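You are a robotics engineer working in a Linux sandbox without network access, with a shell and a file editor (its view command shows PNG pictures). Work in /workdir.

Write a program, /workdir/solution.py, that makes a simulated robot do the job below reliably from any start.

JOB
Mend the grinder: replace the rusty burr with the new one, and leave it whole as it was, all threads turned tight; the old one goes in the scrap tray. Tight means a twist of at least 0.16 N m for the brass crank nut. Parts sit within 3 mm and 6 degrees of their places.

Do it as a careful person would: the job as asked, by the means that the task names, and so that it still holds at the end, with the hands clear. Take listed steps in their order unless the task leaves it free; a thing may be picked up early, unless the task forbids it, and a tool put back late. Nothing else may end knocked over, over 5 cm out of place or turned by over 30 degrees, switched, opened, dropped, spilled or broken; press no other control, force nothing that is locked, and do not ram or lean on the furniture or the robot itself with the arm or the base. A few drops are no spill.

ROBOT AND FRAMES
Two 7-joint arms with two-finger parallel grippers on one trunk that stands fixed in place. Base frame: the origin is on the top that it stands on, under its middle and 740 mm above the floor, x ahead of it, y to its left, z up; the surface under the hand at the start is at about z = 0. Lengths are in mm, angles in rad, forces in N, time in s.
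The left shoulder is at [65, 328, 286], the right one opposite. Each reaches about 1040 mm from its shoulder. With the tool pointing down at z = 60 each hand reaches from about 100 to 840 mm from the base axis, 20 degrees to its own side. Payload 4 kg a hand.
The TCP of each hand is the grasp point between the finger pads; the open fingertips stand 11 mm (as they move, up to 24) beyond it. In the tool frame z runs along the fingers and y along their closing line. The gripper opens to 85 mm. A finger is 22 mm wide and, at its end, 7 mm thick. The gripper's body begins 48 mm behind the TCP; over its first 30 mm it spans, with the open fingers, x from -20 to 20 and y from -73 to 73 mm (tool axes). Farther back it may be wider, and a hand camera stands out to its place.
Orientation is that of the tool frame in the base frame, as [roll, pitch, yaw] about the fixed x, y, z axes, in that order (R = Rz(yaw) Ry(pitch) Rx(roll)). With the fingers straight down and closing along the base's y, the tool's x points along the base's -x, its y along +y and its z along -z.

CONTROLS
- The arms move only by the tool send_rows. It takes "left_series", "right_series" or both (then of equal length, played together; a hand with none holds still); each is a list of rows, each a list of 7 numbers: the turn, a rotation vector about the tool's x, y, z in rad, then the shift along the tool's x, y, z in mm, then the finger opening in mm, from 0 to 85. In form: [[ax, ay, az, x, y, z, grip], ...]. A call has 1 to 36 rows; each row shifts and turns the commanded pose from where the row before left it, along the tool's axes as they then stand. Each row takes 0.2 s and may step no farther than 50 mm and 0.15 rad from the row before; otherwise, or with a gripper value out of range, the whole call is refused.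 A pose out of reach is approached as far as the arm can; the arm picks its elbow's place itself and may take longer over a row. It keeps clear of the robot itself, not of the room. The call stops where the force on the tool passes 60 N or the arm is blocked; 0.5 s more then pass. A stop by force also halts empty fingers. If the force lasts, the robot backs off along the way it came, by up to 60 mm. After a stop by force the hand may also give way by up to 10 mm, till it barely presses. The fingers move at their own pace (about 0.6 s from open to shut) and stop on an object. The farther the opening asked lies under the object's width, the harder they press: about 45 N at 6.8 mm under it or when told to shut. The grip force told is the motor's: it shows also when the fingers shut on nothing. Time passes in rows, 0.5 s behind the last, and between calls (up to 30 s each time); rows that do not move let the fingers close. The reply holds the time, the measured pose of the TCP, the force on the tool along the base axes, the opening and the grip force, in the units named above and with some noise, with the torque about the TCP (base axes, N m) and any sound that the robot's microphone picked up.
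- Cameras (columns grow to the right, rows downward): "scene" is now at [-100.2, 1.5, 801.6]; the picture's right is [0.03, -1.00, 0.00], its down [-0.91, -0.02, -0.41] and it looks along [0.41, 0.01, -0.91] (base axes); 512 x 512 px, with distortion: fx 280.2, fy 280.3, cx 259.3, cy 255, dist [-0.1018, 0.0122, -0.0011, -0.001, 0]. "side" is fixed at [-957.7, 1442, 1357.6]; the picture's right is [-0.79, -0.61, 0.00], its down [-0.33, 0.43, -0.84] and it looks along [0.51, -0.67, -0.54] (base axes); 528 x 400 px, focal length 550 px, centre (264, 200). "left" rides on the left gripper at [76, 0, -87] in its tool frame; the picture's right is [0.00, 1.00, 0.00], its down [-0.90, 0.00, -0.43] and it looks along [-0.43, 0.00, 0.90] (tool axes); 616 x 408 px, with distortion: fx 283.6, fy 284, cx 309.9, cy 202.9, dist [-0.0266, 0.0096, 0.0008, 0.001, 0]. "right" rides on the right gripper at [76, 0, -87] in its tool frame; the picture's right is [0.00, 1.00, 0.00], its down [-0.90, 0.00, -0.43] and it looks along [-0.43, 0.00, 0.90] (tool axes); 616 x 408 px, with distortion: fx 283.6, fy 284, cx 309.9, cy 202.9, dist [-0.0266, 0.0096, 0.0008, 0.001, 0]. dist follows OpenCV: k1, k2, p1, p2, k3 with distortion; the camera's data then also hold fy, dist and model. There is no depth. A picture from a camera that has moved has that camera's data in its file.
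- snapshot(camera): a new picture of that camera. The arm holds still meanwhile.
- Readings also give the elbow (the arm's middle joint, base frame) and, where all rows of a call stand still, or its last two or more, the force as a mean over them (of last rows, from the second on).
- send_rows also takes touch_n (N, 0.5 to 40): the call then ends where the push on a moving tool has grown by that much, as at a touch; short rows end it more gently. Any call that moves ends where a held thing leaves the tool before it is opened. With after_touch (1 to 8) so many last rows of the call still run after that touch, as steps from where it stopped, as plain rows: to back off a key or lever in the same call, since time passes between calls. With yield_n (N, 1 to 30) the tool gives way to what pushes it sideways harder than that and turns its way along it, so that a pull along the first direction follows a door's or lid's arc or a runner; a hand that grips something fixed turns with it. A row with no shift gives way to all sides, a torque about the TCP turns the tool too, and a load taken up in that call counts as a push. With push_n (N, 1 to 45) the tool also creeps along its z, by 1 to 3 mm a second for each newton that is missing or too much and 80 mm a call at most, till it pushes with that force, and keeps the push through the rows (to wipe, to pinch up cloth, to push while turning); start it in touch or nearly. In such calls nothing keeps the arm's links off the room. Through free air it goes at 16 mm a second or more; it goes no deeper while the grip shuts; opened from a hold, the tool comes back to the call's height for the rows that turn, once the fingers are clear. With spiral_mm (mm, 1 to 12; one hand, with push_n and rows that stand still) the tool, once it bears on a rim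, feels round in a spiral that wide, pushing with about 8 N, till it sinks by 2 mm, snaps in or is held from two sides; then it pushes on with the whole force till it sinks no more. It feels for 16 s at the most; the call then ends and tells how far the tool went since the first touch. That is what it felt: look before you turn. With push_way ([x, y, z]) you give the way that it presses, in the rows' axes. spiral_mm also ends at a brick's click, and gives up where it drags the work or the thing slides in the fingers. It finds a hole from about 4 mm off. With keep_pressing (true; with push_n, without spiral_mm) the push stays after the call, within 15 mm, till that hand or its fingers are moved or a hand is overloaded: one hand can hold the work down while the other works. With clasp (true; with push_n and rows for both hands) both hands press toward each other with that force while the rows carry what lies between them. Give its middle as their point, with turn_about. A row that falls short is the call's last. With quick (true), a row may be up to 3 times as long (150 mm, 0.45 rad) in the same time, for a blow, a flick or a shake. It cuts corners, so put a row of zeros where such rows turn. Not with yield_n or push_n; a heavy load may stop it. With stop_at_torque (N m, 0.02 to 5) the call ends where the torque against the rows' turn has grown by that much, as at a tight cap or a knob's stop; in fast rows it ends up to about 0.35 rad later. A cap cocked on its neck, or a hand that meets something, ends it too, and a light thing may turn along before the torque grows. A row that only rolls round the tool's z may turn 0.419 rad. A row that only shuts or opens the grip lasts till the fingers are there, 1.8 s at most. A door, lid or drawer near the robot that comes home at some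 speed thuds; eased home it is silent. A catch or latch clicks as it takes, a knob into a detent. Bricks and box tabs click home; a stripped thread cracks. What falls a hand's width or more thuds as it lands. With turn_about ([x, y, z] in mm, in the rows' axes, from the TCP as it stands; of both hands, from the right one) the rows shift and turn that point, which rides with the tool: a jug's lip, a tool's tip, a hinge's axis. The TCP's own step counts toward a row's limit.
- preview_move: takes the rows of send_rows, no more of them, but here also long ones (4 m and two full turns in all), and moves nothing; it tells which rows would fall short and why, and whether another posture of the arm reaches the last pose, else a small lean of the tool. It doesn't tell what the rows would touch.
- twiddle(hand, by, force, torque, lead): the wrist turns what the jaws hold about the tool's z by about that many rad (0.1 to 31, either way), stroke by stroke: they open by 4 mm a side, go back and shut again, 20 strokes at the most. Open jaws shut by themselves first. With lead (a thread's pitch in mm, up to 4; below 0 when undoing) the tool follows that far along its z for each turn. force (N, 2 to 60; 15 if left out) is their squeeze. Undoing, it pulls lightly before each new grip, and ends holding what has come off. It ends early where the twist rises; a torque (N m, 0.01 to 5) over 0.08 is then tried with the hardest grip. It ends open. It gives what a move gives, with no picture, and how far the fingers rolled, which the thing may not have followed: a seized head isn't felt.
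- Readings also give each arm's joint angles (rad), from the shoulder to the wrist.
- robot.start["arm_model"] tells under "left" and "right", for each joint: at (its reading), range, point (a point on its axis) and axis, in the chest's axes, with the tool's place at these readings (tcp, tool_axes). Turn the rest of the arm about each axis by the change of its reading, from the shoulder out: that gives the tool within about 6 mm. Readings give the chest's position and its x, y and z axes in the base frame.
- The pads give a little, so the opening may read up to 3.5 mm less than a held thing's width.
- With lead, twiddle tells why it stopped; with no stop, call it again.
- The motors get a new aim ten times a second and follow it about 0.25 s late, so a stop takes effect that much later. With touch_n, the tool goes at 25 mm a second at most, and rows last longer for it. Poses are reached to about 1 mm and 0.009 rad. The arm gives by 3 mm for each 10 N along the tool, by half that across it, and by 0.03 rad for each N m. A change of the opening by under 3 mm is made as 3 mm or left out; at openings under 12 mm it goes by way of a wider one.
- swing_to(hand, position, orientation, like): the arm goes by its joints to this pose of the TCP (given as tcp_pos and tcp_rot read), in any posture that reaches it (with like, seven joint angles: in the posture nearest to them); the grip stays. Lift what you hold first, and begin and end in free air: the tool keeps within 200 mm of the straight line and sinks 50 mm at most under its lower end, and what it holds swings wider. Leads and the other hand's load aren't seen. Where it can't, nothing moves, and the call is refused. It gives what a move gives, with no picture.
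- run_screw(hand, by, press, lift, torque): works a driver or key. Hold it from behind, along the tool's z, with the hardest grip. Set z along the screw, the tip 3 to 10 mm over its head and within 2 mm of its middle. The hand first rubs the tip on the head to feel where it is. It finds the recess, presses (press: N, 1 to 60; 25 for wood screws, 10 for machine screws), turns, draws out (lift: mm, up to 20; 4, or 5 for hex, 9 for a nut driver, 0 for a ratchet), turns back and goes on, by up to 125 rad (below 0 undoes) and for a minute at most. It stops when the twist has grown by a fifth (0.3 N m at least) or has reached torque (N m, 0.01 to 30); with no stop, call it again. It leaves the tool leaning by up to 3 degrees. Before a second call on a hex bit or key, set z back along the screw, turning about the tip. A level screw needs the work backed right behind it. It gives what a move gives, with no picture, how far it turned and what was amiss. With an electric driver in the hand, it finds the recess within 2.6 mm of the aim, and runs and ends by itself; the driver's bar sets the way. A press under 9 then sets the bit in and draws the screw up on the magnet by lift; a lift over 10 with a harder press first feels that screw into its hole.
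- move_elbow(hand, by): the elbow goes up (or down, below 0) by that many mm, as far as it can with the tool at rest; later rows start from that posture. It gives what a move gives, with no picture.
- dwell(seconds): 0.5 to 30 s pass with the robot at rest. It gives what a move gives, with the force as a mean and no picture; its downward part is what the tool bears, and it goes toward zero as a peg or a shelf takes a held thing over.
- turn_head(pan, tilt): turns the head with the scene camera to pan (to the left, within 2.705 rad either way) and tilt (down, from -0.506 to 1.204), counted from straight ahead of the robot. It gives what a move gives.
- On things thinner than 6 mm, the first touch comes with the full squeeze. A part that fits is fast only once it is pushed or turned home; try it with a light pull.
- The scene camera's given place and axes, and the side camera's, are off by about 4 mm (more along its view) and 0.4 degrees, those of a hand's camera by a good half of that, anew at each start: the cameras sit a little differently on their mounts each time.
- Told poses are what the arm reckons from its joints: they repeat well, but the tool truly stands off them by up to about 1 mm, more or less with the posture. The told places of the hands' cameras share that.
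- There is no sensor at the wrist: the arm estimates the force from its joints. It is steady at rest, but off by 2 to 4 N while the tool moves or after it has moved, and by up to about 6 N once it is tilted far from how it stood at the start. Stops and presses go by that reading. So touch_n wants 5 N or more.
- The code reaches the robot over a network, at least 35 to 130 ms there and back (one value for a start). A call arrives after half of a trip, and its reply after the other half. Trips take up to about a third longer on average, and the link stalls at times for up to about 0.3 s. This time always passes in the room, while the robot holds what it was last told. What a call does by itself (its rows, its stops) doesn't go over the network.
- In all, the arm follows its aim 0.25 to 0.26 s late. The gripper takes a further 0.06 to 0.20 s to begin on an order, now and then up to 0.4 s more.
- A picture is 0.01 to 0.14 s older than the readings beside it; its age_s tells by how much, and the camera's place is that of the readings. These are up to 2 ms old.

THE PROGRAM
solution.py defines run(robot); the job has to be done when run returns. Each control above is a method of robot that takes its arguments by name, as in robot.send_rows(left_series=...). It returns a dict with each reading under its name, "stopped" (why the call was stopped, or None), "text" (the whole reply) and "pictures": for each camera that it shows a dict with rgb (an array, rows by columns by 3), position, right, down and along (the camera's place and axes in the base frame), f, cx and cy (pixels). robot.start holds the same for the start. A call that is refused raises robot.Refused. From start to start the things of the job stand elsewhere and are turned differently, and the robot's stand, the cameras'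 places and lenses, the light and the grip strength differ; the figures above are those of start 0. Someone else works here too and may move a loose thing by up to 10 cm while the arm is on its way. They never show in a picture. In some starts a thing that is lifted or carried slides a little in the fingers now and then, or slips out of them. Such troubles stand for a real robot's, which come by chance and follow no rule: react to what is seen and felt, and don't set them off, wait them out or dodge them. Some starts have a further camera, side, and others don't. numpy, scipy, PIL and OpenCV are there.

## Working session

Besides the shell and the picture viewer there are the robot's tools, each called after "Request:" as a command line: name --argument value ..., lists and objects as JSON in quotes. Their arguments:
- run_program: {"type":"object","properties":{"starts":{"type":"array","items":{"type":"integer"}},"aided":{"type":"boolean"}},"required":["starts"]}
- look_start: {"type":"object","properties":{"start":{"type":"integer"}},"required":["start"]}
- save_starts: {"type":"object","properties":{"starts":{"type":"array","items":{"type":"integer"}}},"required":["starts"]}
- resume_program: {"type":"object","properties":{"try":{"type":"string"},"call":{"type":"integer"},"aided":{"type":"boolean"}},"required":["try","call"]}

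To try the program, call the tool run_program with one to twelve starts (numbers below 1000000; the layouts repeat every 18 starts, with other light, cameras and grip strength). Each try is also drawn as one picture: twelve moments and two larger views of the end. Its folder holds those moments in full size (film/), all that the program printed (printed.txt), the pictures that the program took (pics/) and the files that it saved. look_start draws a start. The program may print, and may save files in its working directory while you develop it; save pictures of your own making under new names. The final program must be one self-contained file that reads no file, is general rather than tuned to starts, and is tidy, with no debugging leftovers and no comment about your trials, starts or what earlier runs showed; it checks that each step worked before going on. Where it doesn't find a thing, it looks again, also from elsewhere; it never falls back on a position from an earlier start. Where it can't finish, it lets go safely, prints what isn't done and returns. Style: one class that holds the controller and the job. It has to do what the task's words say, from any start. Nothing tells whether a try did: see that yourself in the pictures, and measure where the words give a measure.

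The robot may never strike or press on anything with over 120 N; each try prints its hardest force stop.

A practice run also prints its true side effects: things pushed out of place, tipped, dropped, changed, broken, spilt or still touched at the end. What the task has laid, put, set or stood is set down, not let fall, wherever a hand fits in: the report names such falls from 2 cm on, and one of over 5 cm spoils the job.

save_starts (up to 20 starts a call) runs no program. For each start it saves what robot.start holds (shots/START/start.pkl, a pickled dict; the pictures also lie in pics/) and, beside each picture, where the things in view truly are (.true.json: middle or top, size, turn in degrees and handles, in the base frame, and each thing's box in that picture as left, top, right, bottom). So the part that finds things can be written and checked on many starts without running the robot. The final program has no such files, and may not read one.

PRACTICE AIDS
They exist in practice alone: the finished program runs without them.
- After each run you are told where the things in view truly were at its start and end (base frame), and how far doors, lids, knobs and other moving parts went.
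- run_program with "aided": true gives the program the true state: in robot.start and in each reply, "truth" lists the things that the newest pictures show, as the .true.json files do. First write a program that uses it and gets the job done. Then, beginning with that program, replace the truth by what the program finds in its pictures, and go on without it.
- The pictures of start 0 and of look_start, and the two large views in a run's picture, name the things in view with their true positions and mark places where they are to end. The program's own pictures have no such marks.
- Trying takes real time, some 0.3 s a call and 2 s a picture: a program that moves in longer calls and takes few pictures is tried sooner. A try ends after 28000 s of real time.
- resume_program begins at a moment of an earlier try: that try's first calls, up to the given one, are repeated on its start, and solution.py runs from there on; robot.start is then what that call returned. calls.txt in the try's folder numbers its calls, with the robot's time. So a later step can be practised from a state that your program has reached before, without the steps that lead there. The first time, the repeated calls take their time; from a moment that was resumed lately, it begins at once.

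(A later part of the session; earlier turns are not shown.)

```bash
cd /workdir && cat src/job.py src/tail.py; cat dev/sab.py; cat dev/sum.sh dev/lg.sh
```

```text
    # ------------------------------------------------------------------ handling parts

    def grasp_pose(self, grip):
        """The tool's pose in the frame of the part that it grasps."""
        return self.pose(grip.tcp, grip.yaw * UP) @ self.pose(turn=(0, grip.lean, 0)) @ DOWN

    def clear_height(self, name):
        """How high a part's foot has to be for it and the fingers to be clear of the grinder."""
        return self.SHAFT_TOP + (26 if name in ('nut', 'crank') else 14)

    def choose_grip(self, name, unsure):
        """The grip for a loose part: the usual one, unless its lie is unsure or another suits the arm far better."""
        grips, pose = self.shapes[name].grips, self.at[name]
        yaws = YAWS if self.is_round(name) else [self.yaw_of(pose)]
        costs = [self.yaw_costs(pose[:3, 3], yaws, self.grasp_pose(grip), 70, [name]).min() + 3 * abs(grip.lean)
                 for grip in grips]
        costs[0] += np.inf if unsure else -10
        return grips[np.argmin(costs)]

    def aim_at(self, name, yaw):
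        """The tool's pose for the chosen grip of a part; a round part is taken as if it stood at this yaw."""
        pose, grasp = self.at[name], self.grasp_pose(self.grip)
        level = self.pose(pose[:3, 3], (yaw if self.is_round(name) else self.yaw_of(pose)) * UP)
        if name != 'crank':
            self.at[name] = level
        elif name in self.fitted:
            return self.raised(level @ grasp, grasp[0, 3] * pose[2, 0] - 1.5)
        return level @ grasp

    def approach(self, name):
        """Bring the open fingers round a part. A fallen one that looks different each time is taken by feel."""
        on_grinder = name in self.fitted
        skip = [name] + ['body', *self.fitted] * on_grinder
        if name not in self.at:
            self.search(name)
        for attempt in range(5):
            unsure = name == self.fallen and attempt == 3
            self.grip = self.GRIPS[name] if on_grinder else self.choose_grip(name, unsure)
            if self.opening != self.grip.wide:
                self.jaws(self.grip.wide)
            place, grasp = self.at[name][:3, 3], self.grasp_pose(self.grip)
            rise = max(225 - place[2] - grasp[2, 3], 40) if on_grinder else 70
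            yaw = self.yaw_of(self.best_yaw(place, grasp, rise, skip, swing=np.pi / 2 * (name == 'nut' and on_grinder)))
            self.travel(self.raised(self.aim_at(name, yaw), rise))
            if unsure or self.find(name):
                goal = self.aim_at(name, yaw)
                self.move([self.raised(goal, rise)])
                self.move([self.raised(goal, 20)], 10.0, touch_n=8)
                self.centre(self.raised(goal, 18), np.zeros(3))
                if on_grinder or unsure or self.find(name, 2.5):
                    break
        else:
            raise self.Setback(f'the {name} does not stay in its place')
        self.aim_at(name, yaw)
        if self.follow([goal], 3.0, touch_n=7) and self.tool()[2, 3] > goal[2, 3] + self.leeway(2):
            raise self.Setback(f'the fingers met something above the {name}')

    def leeway(self, usual):
        """How far a measure may be off; more so with a grip that only carries a fallen part."""
        return usual + 4 * (self.fallen is not None and self.grip is not self.shapes[self.fallen].grips[0])

    def close_on(self, name, opening=None):
        self.jaws(opening or self.grip.shut)
        if abs(self.reading('gripper_width') - self.grip.width) > self.leeway(2.5):
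            self.jaws(self.grip.wide)
            raise self.Setback(f'the fingers did not close on the {name}')
        self.held, self.hold = name, inv(self.tool()) @ self.at[name]
        self.hold[1, 3] = 0.0

    def upright(self, place=None):
        """The tool pose that holds the part upright, with its foot at this place or where it is."""
        pose = self.aim @ self.hold
        return self.pose(pose[:3, 3] if place is None else place, self.yaw_of(pose) * UP) @ inv(self.hold)

    def draw_off(self):
        """Lift the held part straight up the shaft."""
        name, start = self.held, (self.aim @ self.hold)[:3, 3]
        self.move([self.upright(start + 0.5 * UP)], 3.0)
        for _ in range(4):
            if not self.follow([self.upright([*start[:2], self.clear_height(name)])], 5.0, touch_n=12):
                del self.fitted[name]
                return
            self.follow([self.upright([*start[:2], self.at[name][2, 3] - 1])], 2.0, touch_n=8)
        self.follow([self.upright(start)], 3.0, touch_n=8)
        raise self.Setback(f'the {name} sticks on the shaft')

    def take(self, name):
        """Pick a part up, from the grinder or from the table. One that lies badly is first stood up elsewhere."""
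        for _ in range(8):
            if self.held and self.grip is not self.GRIPS[name]:
                self.put_aside()
            if self.held:
                return
            self.approach(name)
            if name == 'nut' and name in self.fitted:
                self.unscrew()
            else:
                self.close_on(name)
            if self.grip is not self.GRIPS[name]:
                self.move([self.raised(self.aim, 80)], 12.0)
                self.hold = self.hold @ self.shapes[name].lie @ inv(self.grip.then.lie)
                self.shapes[name] = self.grip.then
                continue
            self.fallen = None
            if name in self.fitted:
                self.draw_off()
            else:
                self.move([self.raised(self.aim, 45)], 12.0)
            self.measure_hold(self.look())
        raise self.Setback(f'the {name} does not stay upright')

    def let_go(self, name, opening=None):
        """Open the fingers and draw them up."""
        self.held = None
        self.jaws(opening or self.grip.wide)
        height = 225 if name in self.fitted else self.aim[2, 3] + 70
        self.move([self.raised(self.aim, max(height - self.aim[2, 3], 30))], 10.0, touch_n=10)

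    def set_down(self, pose, opening=None):
        """Stand the held part at this pose, by touch."""
        name, goal = self.held, pose @ inv(self.hold)
        self.move([self.raised(goal, 14)], 10.0, touch_n=8)
        for force in (6, 9):
            touched = self.follow([self.raised(goal, -8)], 2.0, touch_n=force)
            if touched and self.at[name][2, 3] < pose[2, 3] + 5:
                self.at[name] = pose
                return self.let_go(name, opening)
        raise self.Setback(f'the {name} did not come to rest at the height expected')

    def free_place(self, name):
        """A bare place for a part, near the grinder but clear of everything and far from the table's edges."""
        places = self.places(15)
        cells = self.cell(places)
        size = {'nut': 20, 'hopper': 30}.get(name, 55)
        room = self.distance(places + 10 * UP) - size
        cost = (np.maximum(85 - room, 0) / 20) ** 2 + (np.maximum(size + 20 - self.pick(self.bare, cells), 0) / 8) ** 2
        cost += (np.maximum(160 - self.pick(self.inland, cells), 0) / 40) ** 2
        cost += norm(places - self.at['body'][:3, 3], axis=1) / 120
        from_trunk = np.min([norm(places + share * (self.shoulder * [1, 1, 0] - places), axis=1) for share in (0, 0.2, 0.4)], 0)
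        cost += (np.maximum(230 - from_trunk, 0) / 25) ** 2
        for height in (40, self.CLEAR):
            cost += self.posture(np.array([self.pose(place + height * UP) @ DOWN for place in places]))[0]
        for height in (300, 450, 600):
            cost += (np.maximum(150 - self.distance(places + height * UP), 0) / 25) ** 2
        waiting = 'new burr' in self.at and 'new burr' not in (*self.fitted, name)
        for pose in self.awkward + ([self.at['new burr']] if waiting else []):
            cost += (np.maximum(170 - norm(places[:, :2] - pose[:2, 3], axis=1), 0) / 40) ** 2
        return places[cost.argmin()]

    def put_aside(self):
        """Stand the held part on a free place of the table."""
        name, shape = self.held, self.shapes[self.held]
        place, corners = self.free_place(name), np.vstack(shape.solids)
        middle = self.pose((corners.min(0) + corners.max(0)) * [-0.5, -0.5, 0])

        next_grip = self.yaw_costs(place, YAWS, middle @ self.grasp_pose(shape.grips[0]), 70, [name])
        pose = self.best_yaw(place, middle @ inv(self.hold), 60, extra=next_grip / 2 * (not self.is_round(name))) @ middle
        self.travel(self.raised(pose @ inv(self.hold), 50))
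        self.set_down(pose)
        self.find(name)

    def scrapped(self):
        loose = 'old burr' not in (self.held, *self.fitted)
        return loose and self.over('tray', self.at['old burr'][None, :3, 3], (46, 31))[0]

    def scrap(self):
        """Take the old burr and stand it in the tray, unless it is seen to lie there."""
        if self.scrapped() and self.find('tray') and self.scrapped():
            self.fallen = None
            return
        self.take('old burr')
        if 'tray' not in self.at:
            self.search('tray')
        for _ in range(5):
            tray = self.at['tray']
            pose = self.best_yaw(tray[:3, 3] + self.TRAY_FLOOR * UP, inv(self.hold), 110, ['tray'],
                                 3 * np.cos(YAWS - self.yaw_of(tray)) ** 2)
            self.travel(self.raised(pose @ inv(self.hold), 110))
            if self.find('tray'):
                pose = self.pose([*self.at['tray'][:2, 3], self.TRAY_FLOOR], self.yaw_of(pose) * UP) @ self.pose((-6, 0, 0))
                self.move([self.raised(pose @ inv(self.hold), rise) for rise in (110, 50)], 10.0, touch_n=10)
                if self.find('tray', 5.0):
                    break
        else:
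            raise self.Setback('the tray does not stay in its place')
        self.set_down(pose, 52)
        self.find('old burr')
        if not self.scrapped():
            raise self.Setback('the old burr is not in the tray')

    def slide_on(self):
        """Put the held part on the shaft and push it down to its seat; the nut goes as far as the thread."""
        name = self.held
        high, entry = self.clear_height(name), self.ENTRY[name]
        home = self.SEAT[name] + {'nut': 11, 'hopper': 3}.get(name, 6)
        for _ in range(4):
            pose = self.seat(name)
            if name != 'crank':
                pose = self.best_yaw(pose[:3, 3], inv(self.hold), high - pose[2, 3], ['body', *self.fitted],
                                     swing=np.pi / 2 * (name == 'nut'))
            self.travel(self.raised(pose, high - pose[2, 3]) @ inv(self.hold))
            if self.find('body'):
                break
        else:
            raise self.Setback('the grinder does not stay in its place')
        yaw = self.yaw_of(self.seat(name) if name == 'crank' else pose)

        def tool_at(height, offset=(0, 0)):
            return self.pose(self.at['body'][:3, 3] + height * UP, yaw * UP) @ self.pose((*offset, 0)) @ inv(self.hold)

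        for attempt, offset in enumerate([(0, 0), (0, 0), (0.8, 0), (-0.8, 0), (0, 0.8), (0, -0.8), (1.6, 0), (-1.6, 0)]):
            if attempt % 2 == 0:
                self.move([tool_at(entry + 8 if attempt else high)], 6.0)
                view = self.look()
                self.measure_hold(view)
                if not self.locate(view, 'body', 30):
                    raise self.Setback('the grinder is not where it was')
            self.move([tool_at(entry + 8, offset)], 8.0, touch_n=10)
            self.centre(tool_at(entry + 3, offset), self.hold[:3, 3])
            for force in (6, 10):
                self.follow([tool_at(self.SEAT[name] - 5, offset)], 3.0, touch_n=force)
                height = self.at[name][2, 3] - self.at['body'][2, 3]
                if height < home or height > entry - 3:
                    break
            if height < home:
                self.fitted[name] = inv(self.at['body']) @ self.seat(name)
                return
            self.follow([self.raised(self.aim, entry + 4 - height)], 4.0, touch_n=15)
        raise self.Setback(f'the {name} does not go on')

    def settle_crank(self):
        """Let go of the crank with its hub caught on the shaft's shoulder, where it sags least."""
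        for tilt in (0.03, 0.03, 0.015, 0.0, 0.015):
            if not self.held:
                self.approach('crank')
                self.close_on('crank')
                level = self.seat('crank') @ inv(self.hold)
                self.move([self.raised(level, 2), self.raised(level, 11)], 3.0)
                self.follow([self.raised(level, -5)], 3.0, touch_n=6)
            top = self.pose(12.7 * UP)
            start, hand = self.aim @ self.hold @ top, inv(self.hold @ top)
            for motion in ([(0, 0, 0)], [(4, tilt, 0)], [(4, tilt, yaw) for yaw in (0.05, -0.05, 0.03, 0)], [(1, tilt + 0.015, 0)]):
                self.move([start @ self.pose((2, 0, -press), (0, nod, yaw)) @ hand for press, nod, yaw in motion], 1.0)
            self.let_go('crank')
            self.find('crank')
            turn = self.between(self.seat('crank'), self.at['crank'])[0]
            if turn[1] < 0.054 and abs(turn[2]) < 0.04:
                return

    # ------------------------------------------------------------------ the nut

    def roll(self, angle, press=0.0):
        """Push the hand ahead by press, and roll it about its own axis; an angle above zero tightens."""
        start = self.aim @ self.pose(press * UP)
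        self.move([start @ self.pose(turn=share * angle * UP) for share in (0, 0.5, 1)])

    def regrip(self, middle, lead, turns):
        """Open the fingers and roll them to a yaw, lead from the middle one, round the nut that is turns off its seat."""
        self.held = None
        self.jaws(38)
        self.roll(self.wrap(self.split(self.aim)[0] - middle) - lead)
        self.at['nut'] = self.pose(self.seat('nut')[:3, 3] + turns * self.PITCH * UP, (middle + lead) * UP)
        self.move([self.at['nut'] @ self.grasp_pose(self.grip)])

    def comes_off(self):
        """Pull at the held nut, by less than the grinder weighs. Returns whether it followed."""
        start, height = self.aim, self.tool()[2, 3]
        self.move([self.raised(start, 5)], 2.0)
        if self.tool()[2, 3] > height + 2.2:
            return True
        self.move([start])
        return False

    def unscrew(self):
        """Turn the nut, half a turn a stroke, until it has come off its thread and is held."""
        middle = self.split(self.aim)[0]
        loose = (self.at['nut'][2, 3] - self.seat('nut')[2, 3]) / self.PITCH
        for turns in np.arange(np.clip(np.floor(loose - 1), 0, self.TURNS), self.TURNS + 4, 0.5):
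            self.regrip(middle, -np.pi / 2, min(turns, self.TURNS + 0.5))
            self.close_on('nut')
            self.roll(-np.pi)
            if turns >= self.TURNS and self.comes_off():
                return
        raise self.Setback('the nut does not come off')

    def twist(self):
        """Turn the nut on by one of its flats, with a firm grip. Returns the highest twist that it bore.

        The torque reading varies with the joint angles, so that of the same turn with open jaws is taken off.
        """
        start, torques = self.aim, np.zeros((2, 9))
        for gripping in (0, 1):
            if gripping:
                self.move([start])
                self.close_on('nut')
            for step in range(9):
                self.move([start @ self.pose(turn=0.065 * (step + 1) * UP)])
                torques[gripping, step] = self.reading('torque')[2]
        return np.convolve(torques[1] - torques[0], [0.5, 0.5], 'valid').max()

    def screw_on(self):
        """Turn the nut, which is held on the start of its thread, down until it is tight."""
        middle = self.split(self.aim)[0]
        self.roll(np.pi / 2)
        for turns in np.arange(self.TURNS - 0.25, -4, -0.5):
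            self.regrip(middle, np.pi / 2, max(turns, 0))
            self.close_on('nut', 27)
            self.roll(np.pi / 2 if 0 < turns < 0.5 else np.pi, 1.0)
            if turns < 0.5:
                self.regrip(middle, 0.0, 0.0)
                if self.twist() >= self.TIGHT + 0.06:
                    return self.let_go('nut')
        raise self.Setback('the nut does not become tight')

    # ------------------------------------------------------------------ the job

    def prepare(self):
        """Get both arms out of the way, find the things and choose the arm on the leaflet's open side."""
        for hand in ('left', 'right'):
            self.rest(hand)
        missing = ['leaflet', 'body', 'tray', 'new burr']
        for pan, tilt in ((0.0, 1.0), (0.35, 0.9), (-0.35, 0.9)):
            if missing:
                found = self.survey(missing, pan, tilt)
                missing = [name for name in missing if name not in found]
        side = self.at['body'][1, 3] if 'body' in self.at else 0.0
        self.hand, idle = ('left', 'right') if side > (self.at['leaflet'][1, 3] if 'leaflet' in self.at else 0) else ('right', 'left')
        self.shoulder = self.chain(self.hand, self.REST)[0][1]
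        self.at['idle hand'] = self.tool(idle)
        self.aim = self.goal = self.tool()

    def remove(self, name):
        self.take(name)
        self.put_aside()

    def install(self, name):
        self.take(name)
        self.slide_on()
        if name == 'crank':
            return self.settle_crank()
        if name == 'nut':
            self.screw_on()
        else:
            self.let_go(name)
        self.find(name)
        turn, shift = self.between(self.seat(name), self.at[name])
        if shift[2] > 2.6 or norm(turn[:2]) > 0.07:
            raise self.Setback(f'the {name} is not down on its seat')

    def recover(self):
        """Get the hand into free air after a setback, and find what was lost."""
        self.aim = self.tool()
        if self.held in self.fitted:
            self.let_go(self.held)
        if not self.held:
            self.jaws(min(self.reading('gripper_width') + 12, 85))
        self.follow([self.raised(self.aim, max(240 - self.aim[2, 3], 0))], 8.0, touch_n=15)
        if np.abs(self.reading('joint angles')[[0, 2]]).max() > 2.3:
            self.move([self.raised(self.aim, 400 - self.aim[2, 3])])
            self.rest(self.hand)
        if self.fallen and not self.held:
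            self.jaws(85)
            self.seek(self.fallen)

    def persist(self, action, *arguments):
        for attempt in range(10):
            try:
                if attempt:
                    self.recover()
                return action(*arguments)
            except self.Setback as setback:
                trouble = str(setback)
                print(f'Setback: {trouble}.')
                self.awkward.append(self.goal)
        raise self.Failed(trouble)

    def withdraw(self):
        """Set down what is still held, and take the hand out of the way."""
        self.fallen = None
        self.recover()
        if self.held:
            self.put_aside()
        self.travel(self.chain(self.hand, self.REST)[1])

    def run(self):
        steps = [('finding the grinder', self.calibrate)]
        steps += [(f'taking off the {name}', self.remove, name) for name in ('nut', 'crank', 'hopper')]
        steps += [('scrapping the old burr', self.scrap)]
        steps += [(f'fitting the {name}', self.install, name) for name in ('new burr', 'hopper', 'crank', 'nut')]
        try:
            self.prepare()
            while steps:
                self.persist(*steps[0][1:])
                steps.pop(0)
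            print('The grinder is mended.')
        except (self.Failed, self.robot.Refused) as failure:
            print(f'Stopped: {failure}. Not done: {", ".join(step[0] for step in steps)}.')
        try:
            if self.hand:
                self.persist(self.withdraw)
        except (self.Failed, self.robot.Refused) as failure:
            print(f'The hand stays where it is: {failure}.')


def run(robot):
    Mender(robot).run()


class Sab(Dev):
    P = 0.75
    def __init__(s, robot):
        super().__init__(robot); s.done = set(); s.arm_at = None; s.slip = None; s.events = []
        s.rng = np.random.default_rng(int(abs(robot.start['pictures']['scene']['position'][0]) * 1000))
    def travel(s, goal):
        key = (s.held, 'new burr' in s.fitted)
        if s.held and s.grip is s.GRIPS[s.held] and key not in s.done and s.slip is None:
            s.done.add(key)
            if s.rng.random() < s.P and s.readings['time_s'] < 1000: s.arm_at = int(s.rng.integers(4, 14))
        super().travel(goal)
    def follow(s, path, step=30.0, **options):
        if s.arm_at is not None and s.held:
            k, s.arm_at = s.arm_at, None
            rows = s.rows(path, step)[0]; rows = rows[:min(k, max(len(rows) - 4, 1))]
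            if len(rows) >= 3:
                a = s.rng.uniform(0, 6.3); t = s.rng.uniform(0.0, 0.3) / 2
                rows += [[t * np.cos(a), t * np.sin(a), 0, 0, 0, 0, s.opening]] * 2
            s.opening = s.grip.width + 16
            rows += [[0, 0, 0, 0, 0, 0, s.opening]] * 3
            s.call('send_rows', **{s.hand + '_series': rows}); s.aim = s.tool(); s.at[s.held] = s.tool() @ s.hold
            s.slip = [s.held, s.readings['time_s'], None]; s.say('!! SABOTAGE', s.held)
            s.lose(s.held, 'was let go')
        return super().follow(path, step, **options)
    def seek(s, name):
        try: super().seek(name)
        finally:
            if s.slip and s.slip[2] is None:
                t = s.truth[NAMES[name]]; s.slip[2] = 't%d z%d' % (t['tilt'], t['centre'][2])
    def call(s, control, **kw):
        if s.slip:
            name, t0, how = s.slip; dt = s.readings['time_s'] - t0
            if name != s.fallen or name == 'old burr' and how and s.scrapped():
                s.events.append('%s %s ok %d@%d' % (name, how, dt, t0)); s.slip = None
            elif dt > 420:
                s.events.append('%s %s TIMEOUT@%d' % (name, how, t0)); s.slip = None; raise KeyboardInterrupt
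        return super().call(control, **kw)


def run(robot):
    import io, contextlib
    m = Sab(robot); out = io.StringIO()
    try:
        with contextlib.redirect_stdout(out): m.run()
    except KeyboardInterrupt: pass
    except Exception as e: print('EXC', repr(e)); m.say('!! EXC', traceback.format_exc())
    print('; '.join(m.events), m.slip or '', out.getvalue().strip().split('\n')[-1][:80])
    for o in m.truth.values(): m.say('END', o['name'], o['centre'], o['yaw'], o['tilt'])
#!/bin/bash
# usage: sum.sh run
for d in /workdir/runs/$1_*; do echo "== $(basename $d) $(tail -n 1 $d/log.txt | cut -c1-7)s $(tr '\n' ' ' < $d/printed.txt | cut -c1-400)"
grep -e '!! SLID' -e '!! EXC' -e 'unreachable' $d/log.txt | sed 's/  */ /g' | cut -c1-150 | head -n 8
grep END $d/log.txt | grep -v leaflet | sed -e 's/.*END //' -e 's/\.0//g' -e 's/spice grinder //' -e 's/grinder //' -e 's/copper //' -e 's/brass crank //' -e 's/scrap //' | tr '\n' ';'; echo; done
#!/bin/bash
# usage: lg.sh run_start from to
awk -v a=${2:-0} -v b=${3:-99999} '$1>=a && $1<=b' /workdir/runs/$1/log.txt | grep -v -e '> travel' -e '= True' | sed -e 's/  */ /g' -e 's/\[ /[/g' -e 's/ \]/]/g' -e 's/send_ro //' | cut -c1-${4:-210}
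```

Request:
run_program --starts '[72,73,74,75,76,77,78,79,80,81,82,83]' --aided true

```text
start 72: the program ran to its end; ended at 2144 s after 1181 calls; force stops 0; side effects: none; picture: runs/039_start72/film.png
truly, at the start (base frame, mm): spice grinder body middle [184.0, 84.0, 86.0], turned -66.0 degrees; new burr middle [249.0, 229.0, 11.0], turned -115.0 degrees; copper hopper middle [184.0, 84.0, 105.0], turned -66.0 degrees; grinder crank middle [199.0, 49.0, 162.0], turned -66.0 degrees; brass crank nut middle [184.0, 84.0, 166.0], turned -66.0 degrees; rusty burr middle [184.0, 84.0, 86.0], turned -66.0 degrees; scrap tray top [251.0, -134.0, 4.0], turned -89.0 degrees; spice grinder leaflet middle [588.0, -113.0, 133.0], turned -78.0 degrees; scrap tray middle [251.0, -134.0, 11.0], turned -89.0 degrees
truly, at the end (base frame, mm): spice grinder body middle [184.0, 84.0, 86.0], turned -66.0 degrees; new burr middle [184.0, 84.0, 86.0], turned -47.0 degrees; copper hopper middle [184.0, 84.0, 105.0], turned -66.0 degrees; grinder crank middle [199.0, 49.0, 162.0], turned -66.0 degrees; brass crank nut middle [184.0, 84.0, 166.0], turned 24.0 degrees; rusty burr middle [247.0, -136.0, 15.0], turned -86.0 degrees; scrap tray top [251.0, -134.0, 4.0], turned -89.0 degrees
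nut t0 z8 ok 79@183  The grinder is mended.

start 73: the program ran to its end; ended at 887 s after 609 calls; force stops 0; side effects: sm burr old was dropped, not set down; picture: runs/039_start73/film.png
truly, at the start (base frame, mm): spice grinder body middle [476.0, -102.0, 86.0], turned 13.0 degrees; new burr middle [267.0, 9.0, 11.0], turned -152.0 degrees; copper hopper middle [476.0, -102.0, 105.0], turned 13.0 degrees; grinder crank middle [513.0, -94.0, 162.0], turned 13.0 degrees; brass crank nut middle [476.0, -102.0, 166.0], turned 13.0 degrees; rusty burr middle [476.0, -102.0, 86.0], turned 13.0 degrees; scrap tray top [734.0, -197.0, 4.0], turned -17.0 degrees
truly, at the end (base frame, mm): spice grinder body middle [476.0, -102.0, 86.0], turned 13.0 degrees; new burr middle [267.0, 9.0, 11.0], turned -152.0 degrees; copper hopper middle [316.0, -120.0, 33.0], turned 7.0 degrees; grinder crank middle [632.0, -343.0, 20.0], turned -180.0 degrees; brass crank nut middle [526.0, -269.0, 8.0], turned 75.0 degrees; rusty burr middle [664.0, -173.0, 23.0], turned -30.0 degrees; scrap tray top [738.0, -200.0, 4.0], turned -17.0 degrees; scrap tray middle [738.0, -200.0, 11.0], turned -17.0 degrees; spice grinder leaflet middle [780.0, 176.0, 133.0], turned -1.0 degrees
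crank t75 z14 ok 94@210; hopper t113 z40 ok 232@346; old burr t180 z11 ok 181@673  The hand stays where it is: the arm finds no way to its aim.

start 74: the program ran to its end; ended at 984 s after 589 calls; force stops 0; side effects: sm hopper on the floor; sm hopper was dropped, not set down; sm crank was dropped, not set down; sm nut was dropped, not set down; sm burr was dropped, not set down; sm burr old was dropped, not set down; picture: runs/039_start74/film.png
truly, at the start (base frame, mm): spice grinder body middle [561.0, -195.0, 86.0], turned 0.0 degrees; new burr middle [605.0, 6.0, 11.0], turned 63.0 degrees; copper hopper middle [561.0, -195.0, 105.0], turned 0.0 degrees; grinder crank middle [600.0, -195.0, 162.0], turned 0.0 degrees; brass crank nut middle [561.0, -195.0, 166.0], turned 0.0 degrees; scrap tray top [750.0, -151.0, 4.0], turned -27.0 degrees
truly, at the end (base frame, mm): spice grinder body middle [561.0, -195.0, 86.0], turned 0.0 degrees; new burr middle [561.0, -194.0, 86.0], turned -166.0 degrees; copper hopper middle [77.0, -1176.0, -707.0], turned -162.0 degrees; grinder crank middle [375.0, -259.0, 20.0], turned -140.0 degrees; brass crank nut middle [306.0, 36.0, 8.0], turned -79.0 degrees; rusty burr middle [779.0, -145.0, 15.0], turned -97.0 degrees; scrap tray top [775.0, -142.0, 4.0], turned -34.0 degrees
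nut t180 z8 ok 109@167; crank t90 z12 ok 137@312; hopper t88 z29 ok 120@491; old burr t178 z13 ok 107@657; new burr t0 z11 ok 31@803; hopper t0 z-707 ok 84@890  Stopped: the hopper is nowhere to be seen. Not done: fitting the hopper, fitting

start 75: the program ran to its end; ended at 1096 s after 633 calls; force stops 0; side effects: sm crank was dropped, not set down; sm burr old was dropped, not set down; sm burr was dropped, not set down; picture: runs/039_start75/film.png
truly, at the start (base frame, mm): spice grinder body middle [422.0, -109.0, 86.0], turned -13.0 degrees; new burr middle [212.0, -30.0, 11.0], turned 146.0 degrees; copper hopper middle [422.0, -109.0, 105.0], turned -13.0 degrees; grinder crank middle [459.0, -117.0, 162.0], turned -13.0 degrees; brass crank nut middle [422.0, -109.0, 166.0], turned -13.0 degrees; rusty burr middle [422.0, -109.0, 86.0], turned -13.0 degrees; scrap tray top [604.0, -63.0, 4.0], turned 24.0 degrees; scrap tray middle [604.0, -63.0, 11.0], turned 24.0 degrees
truly, at the end (base frame, mm): spice grinder body middle [422.0, -109.0, 86.0], turned -13.0 degrees; new burr middle [422.0, -108.0, 86.0], turned -176.0 degrees; copper hopper middle [422.0, -109.0, 105.0], turned -15.0 degrees; grinder crank middle [459.0, -118.0, 162.0], turned -14.0 degrees; brass crank nut middle [422.0, -109.0, 166.0], turned 35.0 degrees; rusty burr middle [609.0, -66.0, 15.0], turned -3.0 degrees; scrap tray top [609.0, -62.0, 4.0], turned 24.0 degrees
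crank t75 z14 ok 170@227; old burr t180 z11 ok 140@485; new burr t0 z11 ok 35@669; crank t75 z14 ok 84@798  The grinder is mended.

start 76: the program ran to its end; ended at 683 s after 397 calls; force stops 0; side effects: sm hopper on the floor; sm crank was dropped, not set down; sm nut was dropped, not set down; sm hopper was dropped, not set down; picture: runs/039_start76/film.png
truly, at the start (base frame, mm): spice grinder body middle [537.0, -209.0, 86.0], turned -3.0 degrees; new burr middle [491.0, -90.0, 11.0], turned -62.0 degrees; copper hopper middle [537.0, -209.0, 105.0], turned -3.0 degrees; grinder crank middle [575.0, -211.0, 162.0], turned -3.0 degrees; brass crank nut middle [537.0, -209.0, 166.0], turned -3.0 degrees; rusty burr middle [537.0, -209.0, 86.0], turned -3.0 degrees; scrap tray top [825.0, -56.0, 4.0], turned 8.0 degrees; spice grinder leaflet middle [730.0, 181.0, 133.0], turned 6.0 degrees
truly, at the end (base frame, mm): spice grinder body middle [537.0, -209.0, 86.0], turned -3.0 degrees; new burr middle [491.0, -90.0, 11.0], turned -62.0 degrees; copper hopper middle [1234.0, -909.0, -711.0], turned -96.0 degrees; grinder crank middle [225.0, 48.0, 20.0], turned -110.0 degrees; brass crank nut middle [361.0, 19.0, 8.0], turned 142.0 degrees; rusty burr middle [537.0, -209.0, 86.0], turned -3.0 degrees; scrap tray top [825.0, -56.0, 4.0], turned 8.0 degrees
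nut t0 z207 ok 108@175; crank t90 z12 ok 231@321; hopper t88 z-711 ok 82@590  Stopped: the hopper is nowhere to be seen. Not done: taking off the hopper, scra

start 77: the program ran to its end; ended at 957 s after 553 calls; force stops 0; side effects: sm hopper on the floor; sm burr was dropped, not set down; sm nut was dropped, not set down; sm hopper was dropped, not set down; sm crank was dropped, not set down; picture: runs/039_start77/film.png
truly, at the start (base frame, mm): spice grinder body middle [628.0, -125.0, 86.0], turned 13.0 degrees; new burr middle [695.0, 25.0, 11.0], turned 155.0 degrees; copper hopper middle [628.0, -125.0, 105.0], turned 13.0 degrees; grinder crank middle [665.0, -116.0, 162.0], turned 13.0 degrees; brass crank nut middle [628.0, -125.0, 166.0], turned 13.0 degrees; scrap tray top [807.0, -101.0, 4.0], turned 11.0 degrees
truly, at the end (base frame, mm): spice grinder body middle [628.0, -125.0, 86.0], turned 13.0 degrees; new burr middle [628.0, -124.0, 86.0], turned -47.0 degrees; copper hopper middle [233.0, -966.0, -711.0], turned 88.0 degrees; grinder crank middle [240.0, 20.0, 20.0], turned -110.0 degrees; brass crank nut middle [676.0, -280.0, 8.0], turned -165.0 degrees; rusty burr middle [808.0, -94.0, 15.0], turned 13.0 degrees; scrap tray top [807.0, -101.0, 4.0], turned 11.0 degrees
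nut t180 z8 ok 118@171; crank t75 z14 ok 196@336; new burr t0 z11 ok 42@716; hopper t88 z-711 ok 92@857  Stopped: the hopper is nowhere to be seen. Not done: fitting the hopper, fitting

start 78: the program ran to its end; ended at 581 s after 391 calls; force stops 0; side effects: sm burr old was dropped, not set down; picture: runs/039_start78/film.png
truly, at the start (base frame, mm): spice grinder body middle [389.0, -122.0, 86.0], turned -11.0 degrees; new burr middle [231.0, 6.0, 11.0], turned -150.0 degrees; copper hopper middle [389.0, -122.0, 105.0], turned -11.0 degrees; grinder crank middle [426.0, -130.0, 162.0], turned -11.0 degrees; brass crank nut middle [389.0, -122.0, 166.0], turned -11.0 degrees; rusty burr middle [389.0, -122.0, 86.0], turned -11.0 degrees; scrap tray top [638.0, -75.0, 4.0], turned 31.0 degrees; spice grinder leaflet middle [611.0, 148.0, 133.0], turned -1.0 degrees; scrap tray middle [638.0, -75.0, 11.0], turned 31.0 degrees
truly, at the end (base frame, mm): spice grinder body middle [389.0, -122.0, 86.0], turned -11.0 degrees; new burr middle [231.0, 6.0, 11.0], turned -150.0 degrees; copper hopper middle [660.0, -351.0, 33.0], turned -157.0 degrees; grinder crank middle [434.0, -319.0, 20.0], turned 180.0 degrees; brass crank nut middle [675.0, -231.0, 8.0], turned 175.0 degrees; rusty burr middle [530.0, -78.0, 11.0], turned 14.0 degrees; scrap tray top [638.0, -75.0, 4.0], turned 31.0 degrees; scrap tray middle [638.0, -75.0, 11.0], turned 31.0 degrees; spice grinder leaflet middle [613.0, 151.0, 133.0], turned -2.0 degrees
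nut t0 z206 ok 101@177; hopper t88 z29 ok 81@361; old burr t180 z11 ok 61@484  The hand stays where it is: the arm finds no way to its aim.

start 79: the program ran to its end; ended at 672 s after 425 calls; force stops 0; side effects: none; picture: runs/039_start79/film.png
truly, at the start (base frame, mm): spice grinder body middle [449.0, -68.0, 86.0], turned 1.0 degrees; new burr middle [608.0, 47.0, 11.0], turned 41.0 degrees; copper hopper middle [449.0, -68.0, 105.0], turned 1.0 degrees; grinder crank middle [487.0, -67.0, 162.0], turned 1.0 degrees; brass crank nut middle [449.0, -68.0, 166.0], turned 1.0 degrees; rusty burr middle [449.0, -68.0, 86.0], turned 1.0 degrees; scrap tray top [677.0, -191.0, 4.0], turned 39.0 degrees
truly, at the end (base frame, mm): spice grinder body middle [449.0, -68.0, 86.0], turned 1.0 degrees; new burr middle [608.0, 47.0, 11.0], turned 41.0 degrees; copper hopper middle [449.0, -68.0, 105.0], turned 1.0 degrees; grinder crank middle [334.0, -327.0, 14.0], turned 39.0 degrees; brass crank nut middle [285.0, 51.0, 8.0], turned -113.0 degrees; rusty burr middle [449.0, -68.0, 86.0], turned 1.0 degrees; scrap tray top [677.0, -191.0, 4.0], turned 39.0 degrees; scrap tray middle [677.0, -191.0, 11.0], turned 39.0 degrees
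nut t0 z8 ok 39@166; crank t75 z14 TIMEOUT@252  Setback: the crank does not stay upright.

start 80: the program ran to its end; ended at 1154 s after 706 calls; force stops 0; side effects: sm nut was dropped, not set down; sm burr was dropped, not set down; sm crank was dropped, not set down; sm hopper was dropped, not set down; picture: runs/039_start80/film.png
truly, at the start (base frame, mm): spice grinder body middle [376.0, -169.0, 86.0], turned -13.0 degrees; new burr middle [493.0, -26.0, 11.0], turned 106.0 degrees; copper hopper middle [376.0, -169.0, 105.0], turned -13.0 degrees; grinder crank middle [413.0, -178.0, 162.0], turned -13.0 degrees; brass crank nut middle [376.0, -169.0, 166.0], turned -13.0 degrees; rusty burr middle [376.0, -169.0, 86.0], turned -13.0 degrees; scrap tray top [660.0, -64.0, 4.0], turned -35.0 degrees; spice grinder leaflet middle [672.0, 153.0, 133.0], turned -7.0 degrees; scrap tray middle [660.0, -64.0, 11.0], turned -35.0 degrees
truly, at the end (base frame, mm): spice grinder body middle [375.0, -169.0, 86.0], turned -13.0 degrees; new burr middle [375.0, -170.0, 86.0], turned -124.0 degrees; copper hopper middle [375.0, -169.0, 105.0], turned -144.0 degrees; grinder crank middle [413.0, -178.0, 162.0], turned -13.0 degrees; brass crank nut middle [375.0, -169.0, 166.0], turned 93.0 degrees; rusty burr middle [277.0, 33.0, 15.0], turned -3.0 degrees; scrap tray top [272.0, 34.0, 4.0], turned 60.0 degrees
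nut t0 z8 ok 49@169; crank t0 z20 ok 136@259; hopper t88 z29 ok 79@435; new burr t0 z11 ok 30@619; crank t75 z14 ok 150@743; nut t0 z8 ok 34@961  The grinder is mended.

start 81: the program ran to its end; ended at 854 s after 583 calls; force stops 0; side effects: sm crank was dropped, not set down; sm nut was dropped, not set down; sm hopper was dropped, not set down; picture: runs/039_start81/film.png
truly, at the start (base frame, mm): spice grinder body middle [581.0, -185.0, 86.0], turned 45.0 degrees; new burr middle [406.0, 41.0, 11.0], turned 175.0 degrees; copper hopper middle [581.0, -185.0, 105.0], turned 45.0 degrees; grinder crank middle [607.0, -158.0, 162.0], turned 45.0 degrees; brass crank nut middle [581.0, -185.0, 166.0], turned 45.0 degrees; scrap tray top [729.0, 1.0, 4.0], turned 4.0 degrees
truly, at the end (base frame, mm): spice grinder body middle [581.0, -185.0, 86.0], turned 45.0 degrees; new burr middle [405.0, 40.0, 11.0], turned 178.0 degrees; copper hopper middle [556.0, -361.0, 29.0], turned -114.0 degrees; grinder crank middle [450.0, -321.0, 20.0], turned -180.0 degrees; brass crank nut middle [555.0, 25.0, 8.0], turned -142.0 degrees; rusty burr middle [581.0, -185.0, 86.0], turned 45.0 degrees; scrap tray top [729.0, 1.0, 4.0], turned 4.0 degrees; scrap tray middle [729.0, 1.0, 11.0], turned 4.0 degrees
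nut t0 z8 ok 27@186; crank t75 z14 ok 132@259; hopper t88 z28 TIMEOUT@431  Setback: the hopper has slipped out of the fingers.

start 82: the program ran to its end; ended at 981 s after 626 calls; force stops 0; side effects: sm hopper was dropped, not set down; sm crank was dropped, not set down; sm burr was dropped, not set down; picture: runs/039_start82/film.png
truly, at the start (base frame, mm): spice grinder body middle [694.0, -185.0, 86.0], turned -12.0 degrees; new burr middle [532.0, -42.0, 11.0], turned -3.0 degrees; copper hopper middle [694.0, -185.0, 105.0], turned -12.0 degrees; grinder crank middle [731.0, -193.0, 162.0], turned -12.0 degrees; brass crank nut middle [694.0, -185.0, 166.0], turned -12.0 degrees; scrap tray top [915.0, -80.0, 4.0], turned -22.0 degrees
truly, at the end (base frame, mm): spice grinder body middle [694.0, -185.0, 86.0], turned -12.0 degrees; new burr middle [694.0, -185.0, 86.0], turned 55.0 degrees; copper hopper middle [694.0, -185.0, 105.0], turned 163.0 degrees; grinder crank middle [557.0, 60.0, 9.0], turned -137.0 degrees; brass crank nut middle [511.0, -210.0, 8.0], turned 116.0 degrees; rusty burr middle [920.0, -75.0, 15.0], turned 47.0 degrees; scrap tray top [915.0, -80.0, 4.0], turned -22.0 degrees
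hopper t88 z29 ok 105@266; new burr t0 z11 ok 35@463; hopper t88 z29 ok 79@553; crank t159 z9 ok 38@683  Stopped: the crank does not go on. Not done: fitting the crank, fitting the nut.

start 83: the program ran to its end; ended at 262 s after 170 calls; force stops 0; side effects: none; picture: runs/039_start83/film.png
truly, at the start (base frame, mm): spice grinder body middle [482.0, -149.0, 86.0], turned -41.0 degrees; new burr middle [432.0, -1.0, 11.0], turned 177.0 degrees; copper hopper middle [482.0, -149.0, 105.0], turned -41.0 degrees; grinder crank middle [511.0, -174.0, 162.0], turned -41.0 degrees; brass crank nut middle [482.0, -149.0, 166.0], turned -41.0 degrees; rusty burr middle [482.0, -149.0, 86.0], turned -41.0 degrees; scrap tray top [703.0, -23.0, 4.0], turned 34.0 degrees; spice grinder leaflet middle [638.0, 204.0, 133.0], turned 9.0 degrees
truly, at the end (base frame, mm): spice grinder body middle [482.0, -149.0, 86.0], turned -41.0 degrees; new burr middle [432.0, -1.0, 11.0], turned 177.0 degrees; copper hopper middle [482.0, -149.0, 105.0], turned -41.0 degrees; grinder crank middle [511.0, -174.0, 162.0], turned -41.0 degrees; brass crank nut middle [514.0, -181.0, 164.0], turned 54.0 degrees; rusty burr middle [482.0, -149.0, 86.0], turned -41.0 degrees; scrap tray top [703.0, -23.0, 4.0], turned 34.0 degrees
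nut t86 z164 ok 73@179  Stopped: the nut is nowhere to be seen. Not done: taking off the nut, taking off
```

```bash
cd /workdir; dev/lg.sh 039_start73 740 900 170 | grep -v -e 'mind_elbow' | head -120
```

```text
 744.0 #352 17 12 [659. -179.7 102.] w 66.3 F [1.8 1.9 3.] q [0.5 0.9 0.5 1.1 -0.4 1.2 1.3] ez 529 
 744.0 > find old burr
 744.0 #353 PIC 59
 744.0 > locate old burr
 744.0 refine old burr 1 share 0.48 [660.6 -183.9 0.] tilt 0.0 est-true [1.2 -7. 1.] tilt 35
 744.0 > identify old burr 0.4841678050208319
 744.0 spot old burr 0 score 1.00 [658.6 -184.7 0.] est-true [-1.4 -9.7 -10.] tilt 35
 744.0 refine old burr 0 share 0.50 [662.2 -182.7 0.] tilt 0.0 est-true [2.2 -7.7 -10.] tilt 35
 744.0 spot old burr 1 score 1.00 [658.7 -177.4 0.] est-true [0.7 -2.8 1.] tilt 35
 744.0 refine old burr 1 share 0.47 [654.1 -175.7 -0.] tilt 0.0 est-true [-3.9 -0.3 1.] tilt 35
 744.0 spot old burr 2 score 1.00 [655. -176.2 0.] est-true [-5. -1.2 -10.] tilt 35
 744.0 refine old burr 2 share 0.47 [663.2 -178.3 -0.] tilt 0.0 est-true [3.2 -3.3 -10.] tilt 35
 744.0 spot old burr 0 score 1.00 [664.8 -168.8 4.] est-true [4.8 6.2 -6.] tilt 35
 744.0 refine old burr 0 share 0.50 [663.1 -181.2 4.] tilt 0.0 est-true [3.1 -6.2 -6.] tilt 35
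 744.0 spot old burr 1 score 1.00 [663.4 -176.1 4.] est-true [1.4 -0.7 5.] tilt 35
 744.0 refine old burr 1 share 0.47 [655. -173.1 4.] tilt 0.0 est-true [-3.1 2.3 5.] tilt 35
 744.0 spot old burr 2 score 1.00 [663.5 -179. 4.] est-true [3.5 -4. -6.] tilt 35
 744.0 refine old burr 2 share 0.52 [664.4 -172.6 4.] tilt 0.0 est-true [4.4 2.4 -6.] tilt 35
 744.0 IDENT old burr 0.52 variant 2 est-true [4.4 2.4 -6.] tilt 35
 744.0 = False
 747.9 #354 9 [664.1 -165.9 102.8] w 66.3 F [-1.2 1.1 -0.9] q [0.7 1.2 0.7 0.7 -0.1 1.6 1.2] ez 423 
 747.9 > find old burr
 747.9 #355 PIC 60
 747.9 > locate old burr
 747.9 refine old burr 2 share 0.47 [663.9 -168.1 3.9] tilt 0.0 est-true [3.9 6.9 -6.1] tilt 35
 747.9 > identify old burr 0.47370904639920713
 747.9 spot old burr 0 score 1.00 [660.8 -192. 0.] est-true [0.8 -17. -10.] tilt 35
 747.9 refine old burr 0 share 0.47 [663.3 -189.8 0.] tilt 0.0 est-true [3.3 -14.8 -10.] tilt 35
 747.9 spot old burr 1 score 1.00 [662.6 -162.9 0.] est-true [4.5 12.5 1.] tilt 35
 747.9 refine old burr 1 share 0.49 [667.1 -165. 0.1] tilt 0.0 est-true [5.8 8.4 1.1] tilt 35
 747.9 spot old burr 2 score 0.99 [659.2 -192.4 0.] est-true [-0.8 -17.4 -10.] tilt 35
 747.9 refine old burr 2 share 0.37 [666.3 -182.6 0.] tilt 0.0 est-true [6.3 -7.6 -10.] tilt 35
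 747.9 spot old burr 0 score 1.00 [665.9 -170.7 4.] est-true [5.9 4.3 -6.] tilt 35
 747.9 refine old burr 0 share 0.38 [666.4 -162. 4.] tilt 0.0 est-true [6.4 13. -6.] tilt 35
 747.9 spot old burr 1 score 1.00 [673.5 -176. 4.] est-true [11.8 0.1 5.] tilt 35
 747.9 refine old burr 1 share 0.46 [661.2 -170.9 3.8] tilt 0.0 est-true [2.1 5.9 4.8] tilt 35
 747.9 spot old burr 2 score 0.98 [659.8 -187.9 4.] est-true [-0.2 -12.9 -6.] tilt 35
 747.9 refine old burr 2 share 0.31 [667.8 -178.8 4.] tilt 0.0 est-true [7.8 -3.8 -6.] tilt 35
 747.9 IDENT old burr 0.49 variant 1 est-true [5.8 8.4 1.1] tilt 35
 747.9 = False
 747.9 > search old burr
 747.9 > glance old burr
 747.9 > overlook
 755.2 #356 25 [664.8 -172.4 270.5] w 66.3 F [1.8 1.8 0.3] q [0.5 0.9 0.7 0.7 -0.5 1.7 0.3] ez 555 
 755.2 #357 PIC 61
 755.2 > locate old burr inf
 755.2 refine old burr 1 share 0.51 [666.6 -168.5 4.] tilt 0.0 est-true [6.6 4.5 5.] tilt 35
 755.2 > identify old burr 0.5114565985696793
 755.2 spot old burr 0 score 1.00 [656.6 -177.6 0.] est-true [-3.4 -2.6 -10.] tilt 35
 755.2 refine old burr 0 share 0.48 [660. -177.8 -0.] tilt 0.0 est-true [0. -2.8 -10.] tilt 35
 755.2 spot old burr 1 score 1.00 [653.9 -173.5 0.] est-true [-4.1 1.1 1.] tilt 35
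 755.2 refine old burr 1 share 0.60 [654.4 -174.6 0.] tilt 0.0 est-true [-3.6 0.2 1.] tilt 35
 755.2 spot old burr 2 score 1.00 [656.9 -173.6 0.] est-true [-3.1 1.4 -10.] tilt 35
 755.2 refine old burr 2 share 0.44 [653.6 -174.8 -0.] tilt 0.0 est-true [-6.4 0.2 -10.] tilt 35
 755.2 spot old burr 0 score 1.00 [664.6 -179.3 4.] est-true [4.6 -4.3 -6.] tilt 35
 755.2 refine old burr 0 share 0.48 [661. -177.4 4.] tilt 0.0 est-true [1. -2.4 -6.] tilt 35
 755.2 spot old burr 1 score 1.00 [665.5 -178.5 4.] est-true [4. -2.2 5.] tilt 35
 755.2 refine old burr 1 share 0.67 [655.6 -174.2 4.] tilt 0.0 est-true [-2.4 0.6 5.] tilt 35
 755.2 spot old burr 2 score 1.00 [663.2 -172.8 4.] est-true [3.2 2.2 -6.] tilt 35
 755.2 refine old burr 2 share 0.38 [654.6 -174.4 4.] tilt 0.0 est-true [-5.4 0.6 -6.] tilt 35
 755.2 spot old burr 0 score 0.74 [556.5 -121. 72.] est-true [-103.5 54. 62.] tilt 35
 755.2 refine old burr 0 share 0.28 [565.6 -121.7 72.] tilt 0.0 est-true [-94.4 53.3 62.] tilt 35
 755.2 spot old burr 2 score 0.81 [554.6 -122.2 72.] est-true [-105.4 52.8 62.] tilt 35
 755.2 refine old burr 2 share 0.26 [565.3 -121.1 72.] tilt 0.0 est-true [-94.7 53.9 62.] tilt 35
 755.2 IDENT old burr 0.67 variant 1 est-true [-2.4 0.6 5.] tilt 35
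 755.2 > overlook
 759.9 #358 14 [655.3 -174.7 269.4] w 66.3 F [1.5 0.4 0.8] q [0.4 0.8 0.4 0.8 -0.3 1.6 1.8] ez 575 
 759.9 #359 PIC 62
 759.9 > locate old burr inf
 759.9 refine old burr 1 share 0.50 [649.9 -173.2 4.] tilt 0.0 est-true [-8.2 1.6 5.] tilt 35
 759.9 > identify old burr 0.49993497207012
 759.9 spot old burr 0 score 1.00 [666.2 -180.8 0.] est-true [6.2 -5.8 -10.] tilt 35
 759.9 refine old burr 0 share 0.50 [654.6 -174.9 0.] tilt 0.0 est-true [-5.4 0.1 -10.] tilt 35
 759.9 spot old burr 1 score 1.00 [659.5 -168.1 0.] est-true [1.4 6.6 1.] tilt 35
 759.9 refine old burr 1 share 0.63 [663.1 -164.7 0.] tilt 0.0 est-true [2.7 8.3 1.] tilt 35
 759.9 spot old burr 2 score 1.00 [666.4 -181.8 0.] est-true [6.4 -6.8 -10.] tilt 35
 759.9 refine old burr 2 share 0.46 [655. -175. 0.] tilt 0.0 est-true [-5. 0. -10.] tilt 35
 759.9 spot old burr 0 score 1.00 [665.4 -179.9 4.] est-true [5.4 -4.9 -6.] tilt 35
 759.9 refine old burr 0 share 0.50 [654.5 -174. 4.] tilt 0.0 est-true [-5.5 1. -6.] tilt 35
 759.9 spot old burr 1 score 1.00 [666. -180.8 4.] est-true [4.2 -4.9 5.] tilt 35
 759.9 refine old burr 1 share 0.61 [658.3 -183.9 4.] tilt 0.0 est-true [-1.3 -7. 5.] tilt 35
 759.9 spot old burr 2 score 1.00 [665.7 -180.2 4.] est-true [5.7 -5.2 -6.] tilt 35
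 759.9 refine old burr 2 share 0.47 [654.8 -173.9 4.] tilt 0.0 est-true [-5.2 1.1 -6.] tilt 35
 759.9 spot old burr 0 score 0.39 [533.2 -98.5 72.] est-true [-126.8 76.5 62.] tilt 35
 759.9 refine old burr 0 share 0.20 [522.3 -101.6 72.] tilt 0.0 est-true [-137.7 73.4 62.] tilt 35
 759.9 spot old burr 2 score 0.33 [534.7 -112.5 72.] est-true [-125.3 62.5 62.] tilt 35
 759.9 refine old burr 2 share 0.14 [547. -125.3 72.] tilt 0.0 est-true [-113. 49.7 62.] tilt 35
 759.9 IDENT old burr 0.63 variant 1 est-true [2.7 8.3 1.] tilt 35
 759.9 = False
 763.0 #360 6 [662.2 -170.9 269.5] w 66.3 F [1.6 -0.1 -0.5] q [0.4 0.8 0.5 0.7 -0.4 1.6 1.3] ez 564 
 770.2 #361 17 12 [661.6 -170.9 103.2] w 66.3 F [2.1 0.4 1.9] q [0.5 0.9 0.5 1.1 -0.4 1.2 1.3] ez 530 
 770.2 > find old burr
 770.2 #362 PIC 63
 770.2 > locate old burr
 770.2 refine old burr 1 share 0.41 [666.2 -162. 0.] tilt 0.0 est-true [5.8 11.1 1.] tilt 35
 770.2 > identify old burr 0.41469188561642656
 770.2 spot old burr 0 score 1.00 [655.1 -181.1 0.] est-true [-4.9 -6.1 -10.] tilt 35
 770.2 refine old burr 0 share 0.52 [662.3 -183.9 -0.] tilt 0.0 est-true [2.3 -8.9 -10.] tilt 35
 770.2 spot old burr 1 score 1.00 [662.5 -177.6 0.] est-true [4.4 -3. 1.] tilt 35
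 770.2 refine old burr 1 share 0.45 [653.8 -176.3 0.] tilt 0.0 est-true [-4.3 -0.7 1.] tilt 35
 770.2 spot old burr 2 score 1.00 [654.7 -181.9 0.] est-true [-5.3 -6.9 -10.] tilt 35
 770.2 refine old burr 2 share 0.43 [662.3 -178. 0.] tilt 0.0 est-true [2.3 -3. -10.] tilt 35
 770.2 spot old burr 0 score 1.00 [664.1 -178.2 4.] est-true [4.1 -3.2 -6.] tilt 35
 770.2 refine old burr 0 share 0.44 [661.7 -179.5 3.9] tilt 0.0 est-true [1.7 -4.5 -6.1] tilt 35
 770.2 spot old burr 1 score 1.00 [665.8 -176.5 4.] est-true [3.9 -0.8 5.] tilt 35
 770.2 refine old burr 1 share 0.49 [654.1 -173. 4.] tilt 0.0 est-true [-4. 2.4 5.] tilt 35
 770.2 spot old burr 2 score 1.00 [668.5 -174.3 4.] est-true [8.5 0.7 -6.] tilt 35
 770.2 refine old burr 2 share 0.44 [662.8 -176.2 3.9] tilt 0.0 est-true [2.8 -1.2 -6.1] tilt 35
 770.2 IDENT old burr 0.52 variant 0 est-true [2.3 -8.9 -10.] tilt 35
 770.2 = False
 772.7 #363 3 [662. -183.9 103.8] w 66.3 F [-0.1 1.5 -1.3] q [0.4 0.9 0.4 1.1 -0.4 1.2 1.4] ez 533 
 773.6 #364 2 12 [661.9 -184.1 93.2] w 66.3 F [1.3 -0.1 1.5] q [0.4 1. 0.5 1.1 -0.4 1.2 1.4] ez 527 
 774.4 #365 1 [662.1 -184.1 93.6] w 66.3 F [1.3 -0.1 1.6] q [0.4 1. 0.5 1.1 -0.4 1.2 1.4] ez 527 
 776.9 #366 6 8 [662.7 -184.4 42.9] w 66.3 F [1.8 0.6 3.2] q [0.4 1. 0.4 1.1 -0.4 1.1 1.4] ez 505 
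 777.6 #367 1 [662.9 -184.5 41.7] w 66.3 F [0.8 0. 2.2] q [0.4 1. 0.4 1.1 -0.4 1.1 1.4] ez 505 
 778.4 #368 1 [662.2 -183. 42.] w 66.3 F [3.6 0.2 1.7] q [0.4 1. 0.4 1.1 -0.4 1.1 1.4] ez 505 
 779.1 #369 1 [662.1 -184.5 41.3] w 66.3 F [1.7 1.2 1.5] q [0.4 1. 0.4 1.1 -0.4 1.1 1.4] ez 505 
 779.9 #370 1 [662.1 -184.3 41.6] w 66.3 F [1.7 1.2 1.5] q [0.4 1. 0.4 1.1 -0.4 1.1 1.4] ez 505 
 780.6 #371 1 [663.3 -183.1 41.7] w 66.3 F [1.9 0. 0.1] q [0.4 1. 0.4 1.1 -0.4 1.1 1.4] ez 504 
 782.6 #372 7 7 [661.8 -184.3 23.] w 66.3 F [1.3 0.2 1.4] q [0.4 1. 0.4 1.2 -0.4 1. 1.4] ez 496 
```

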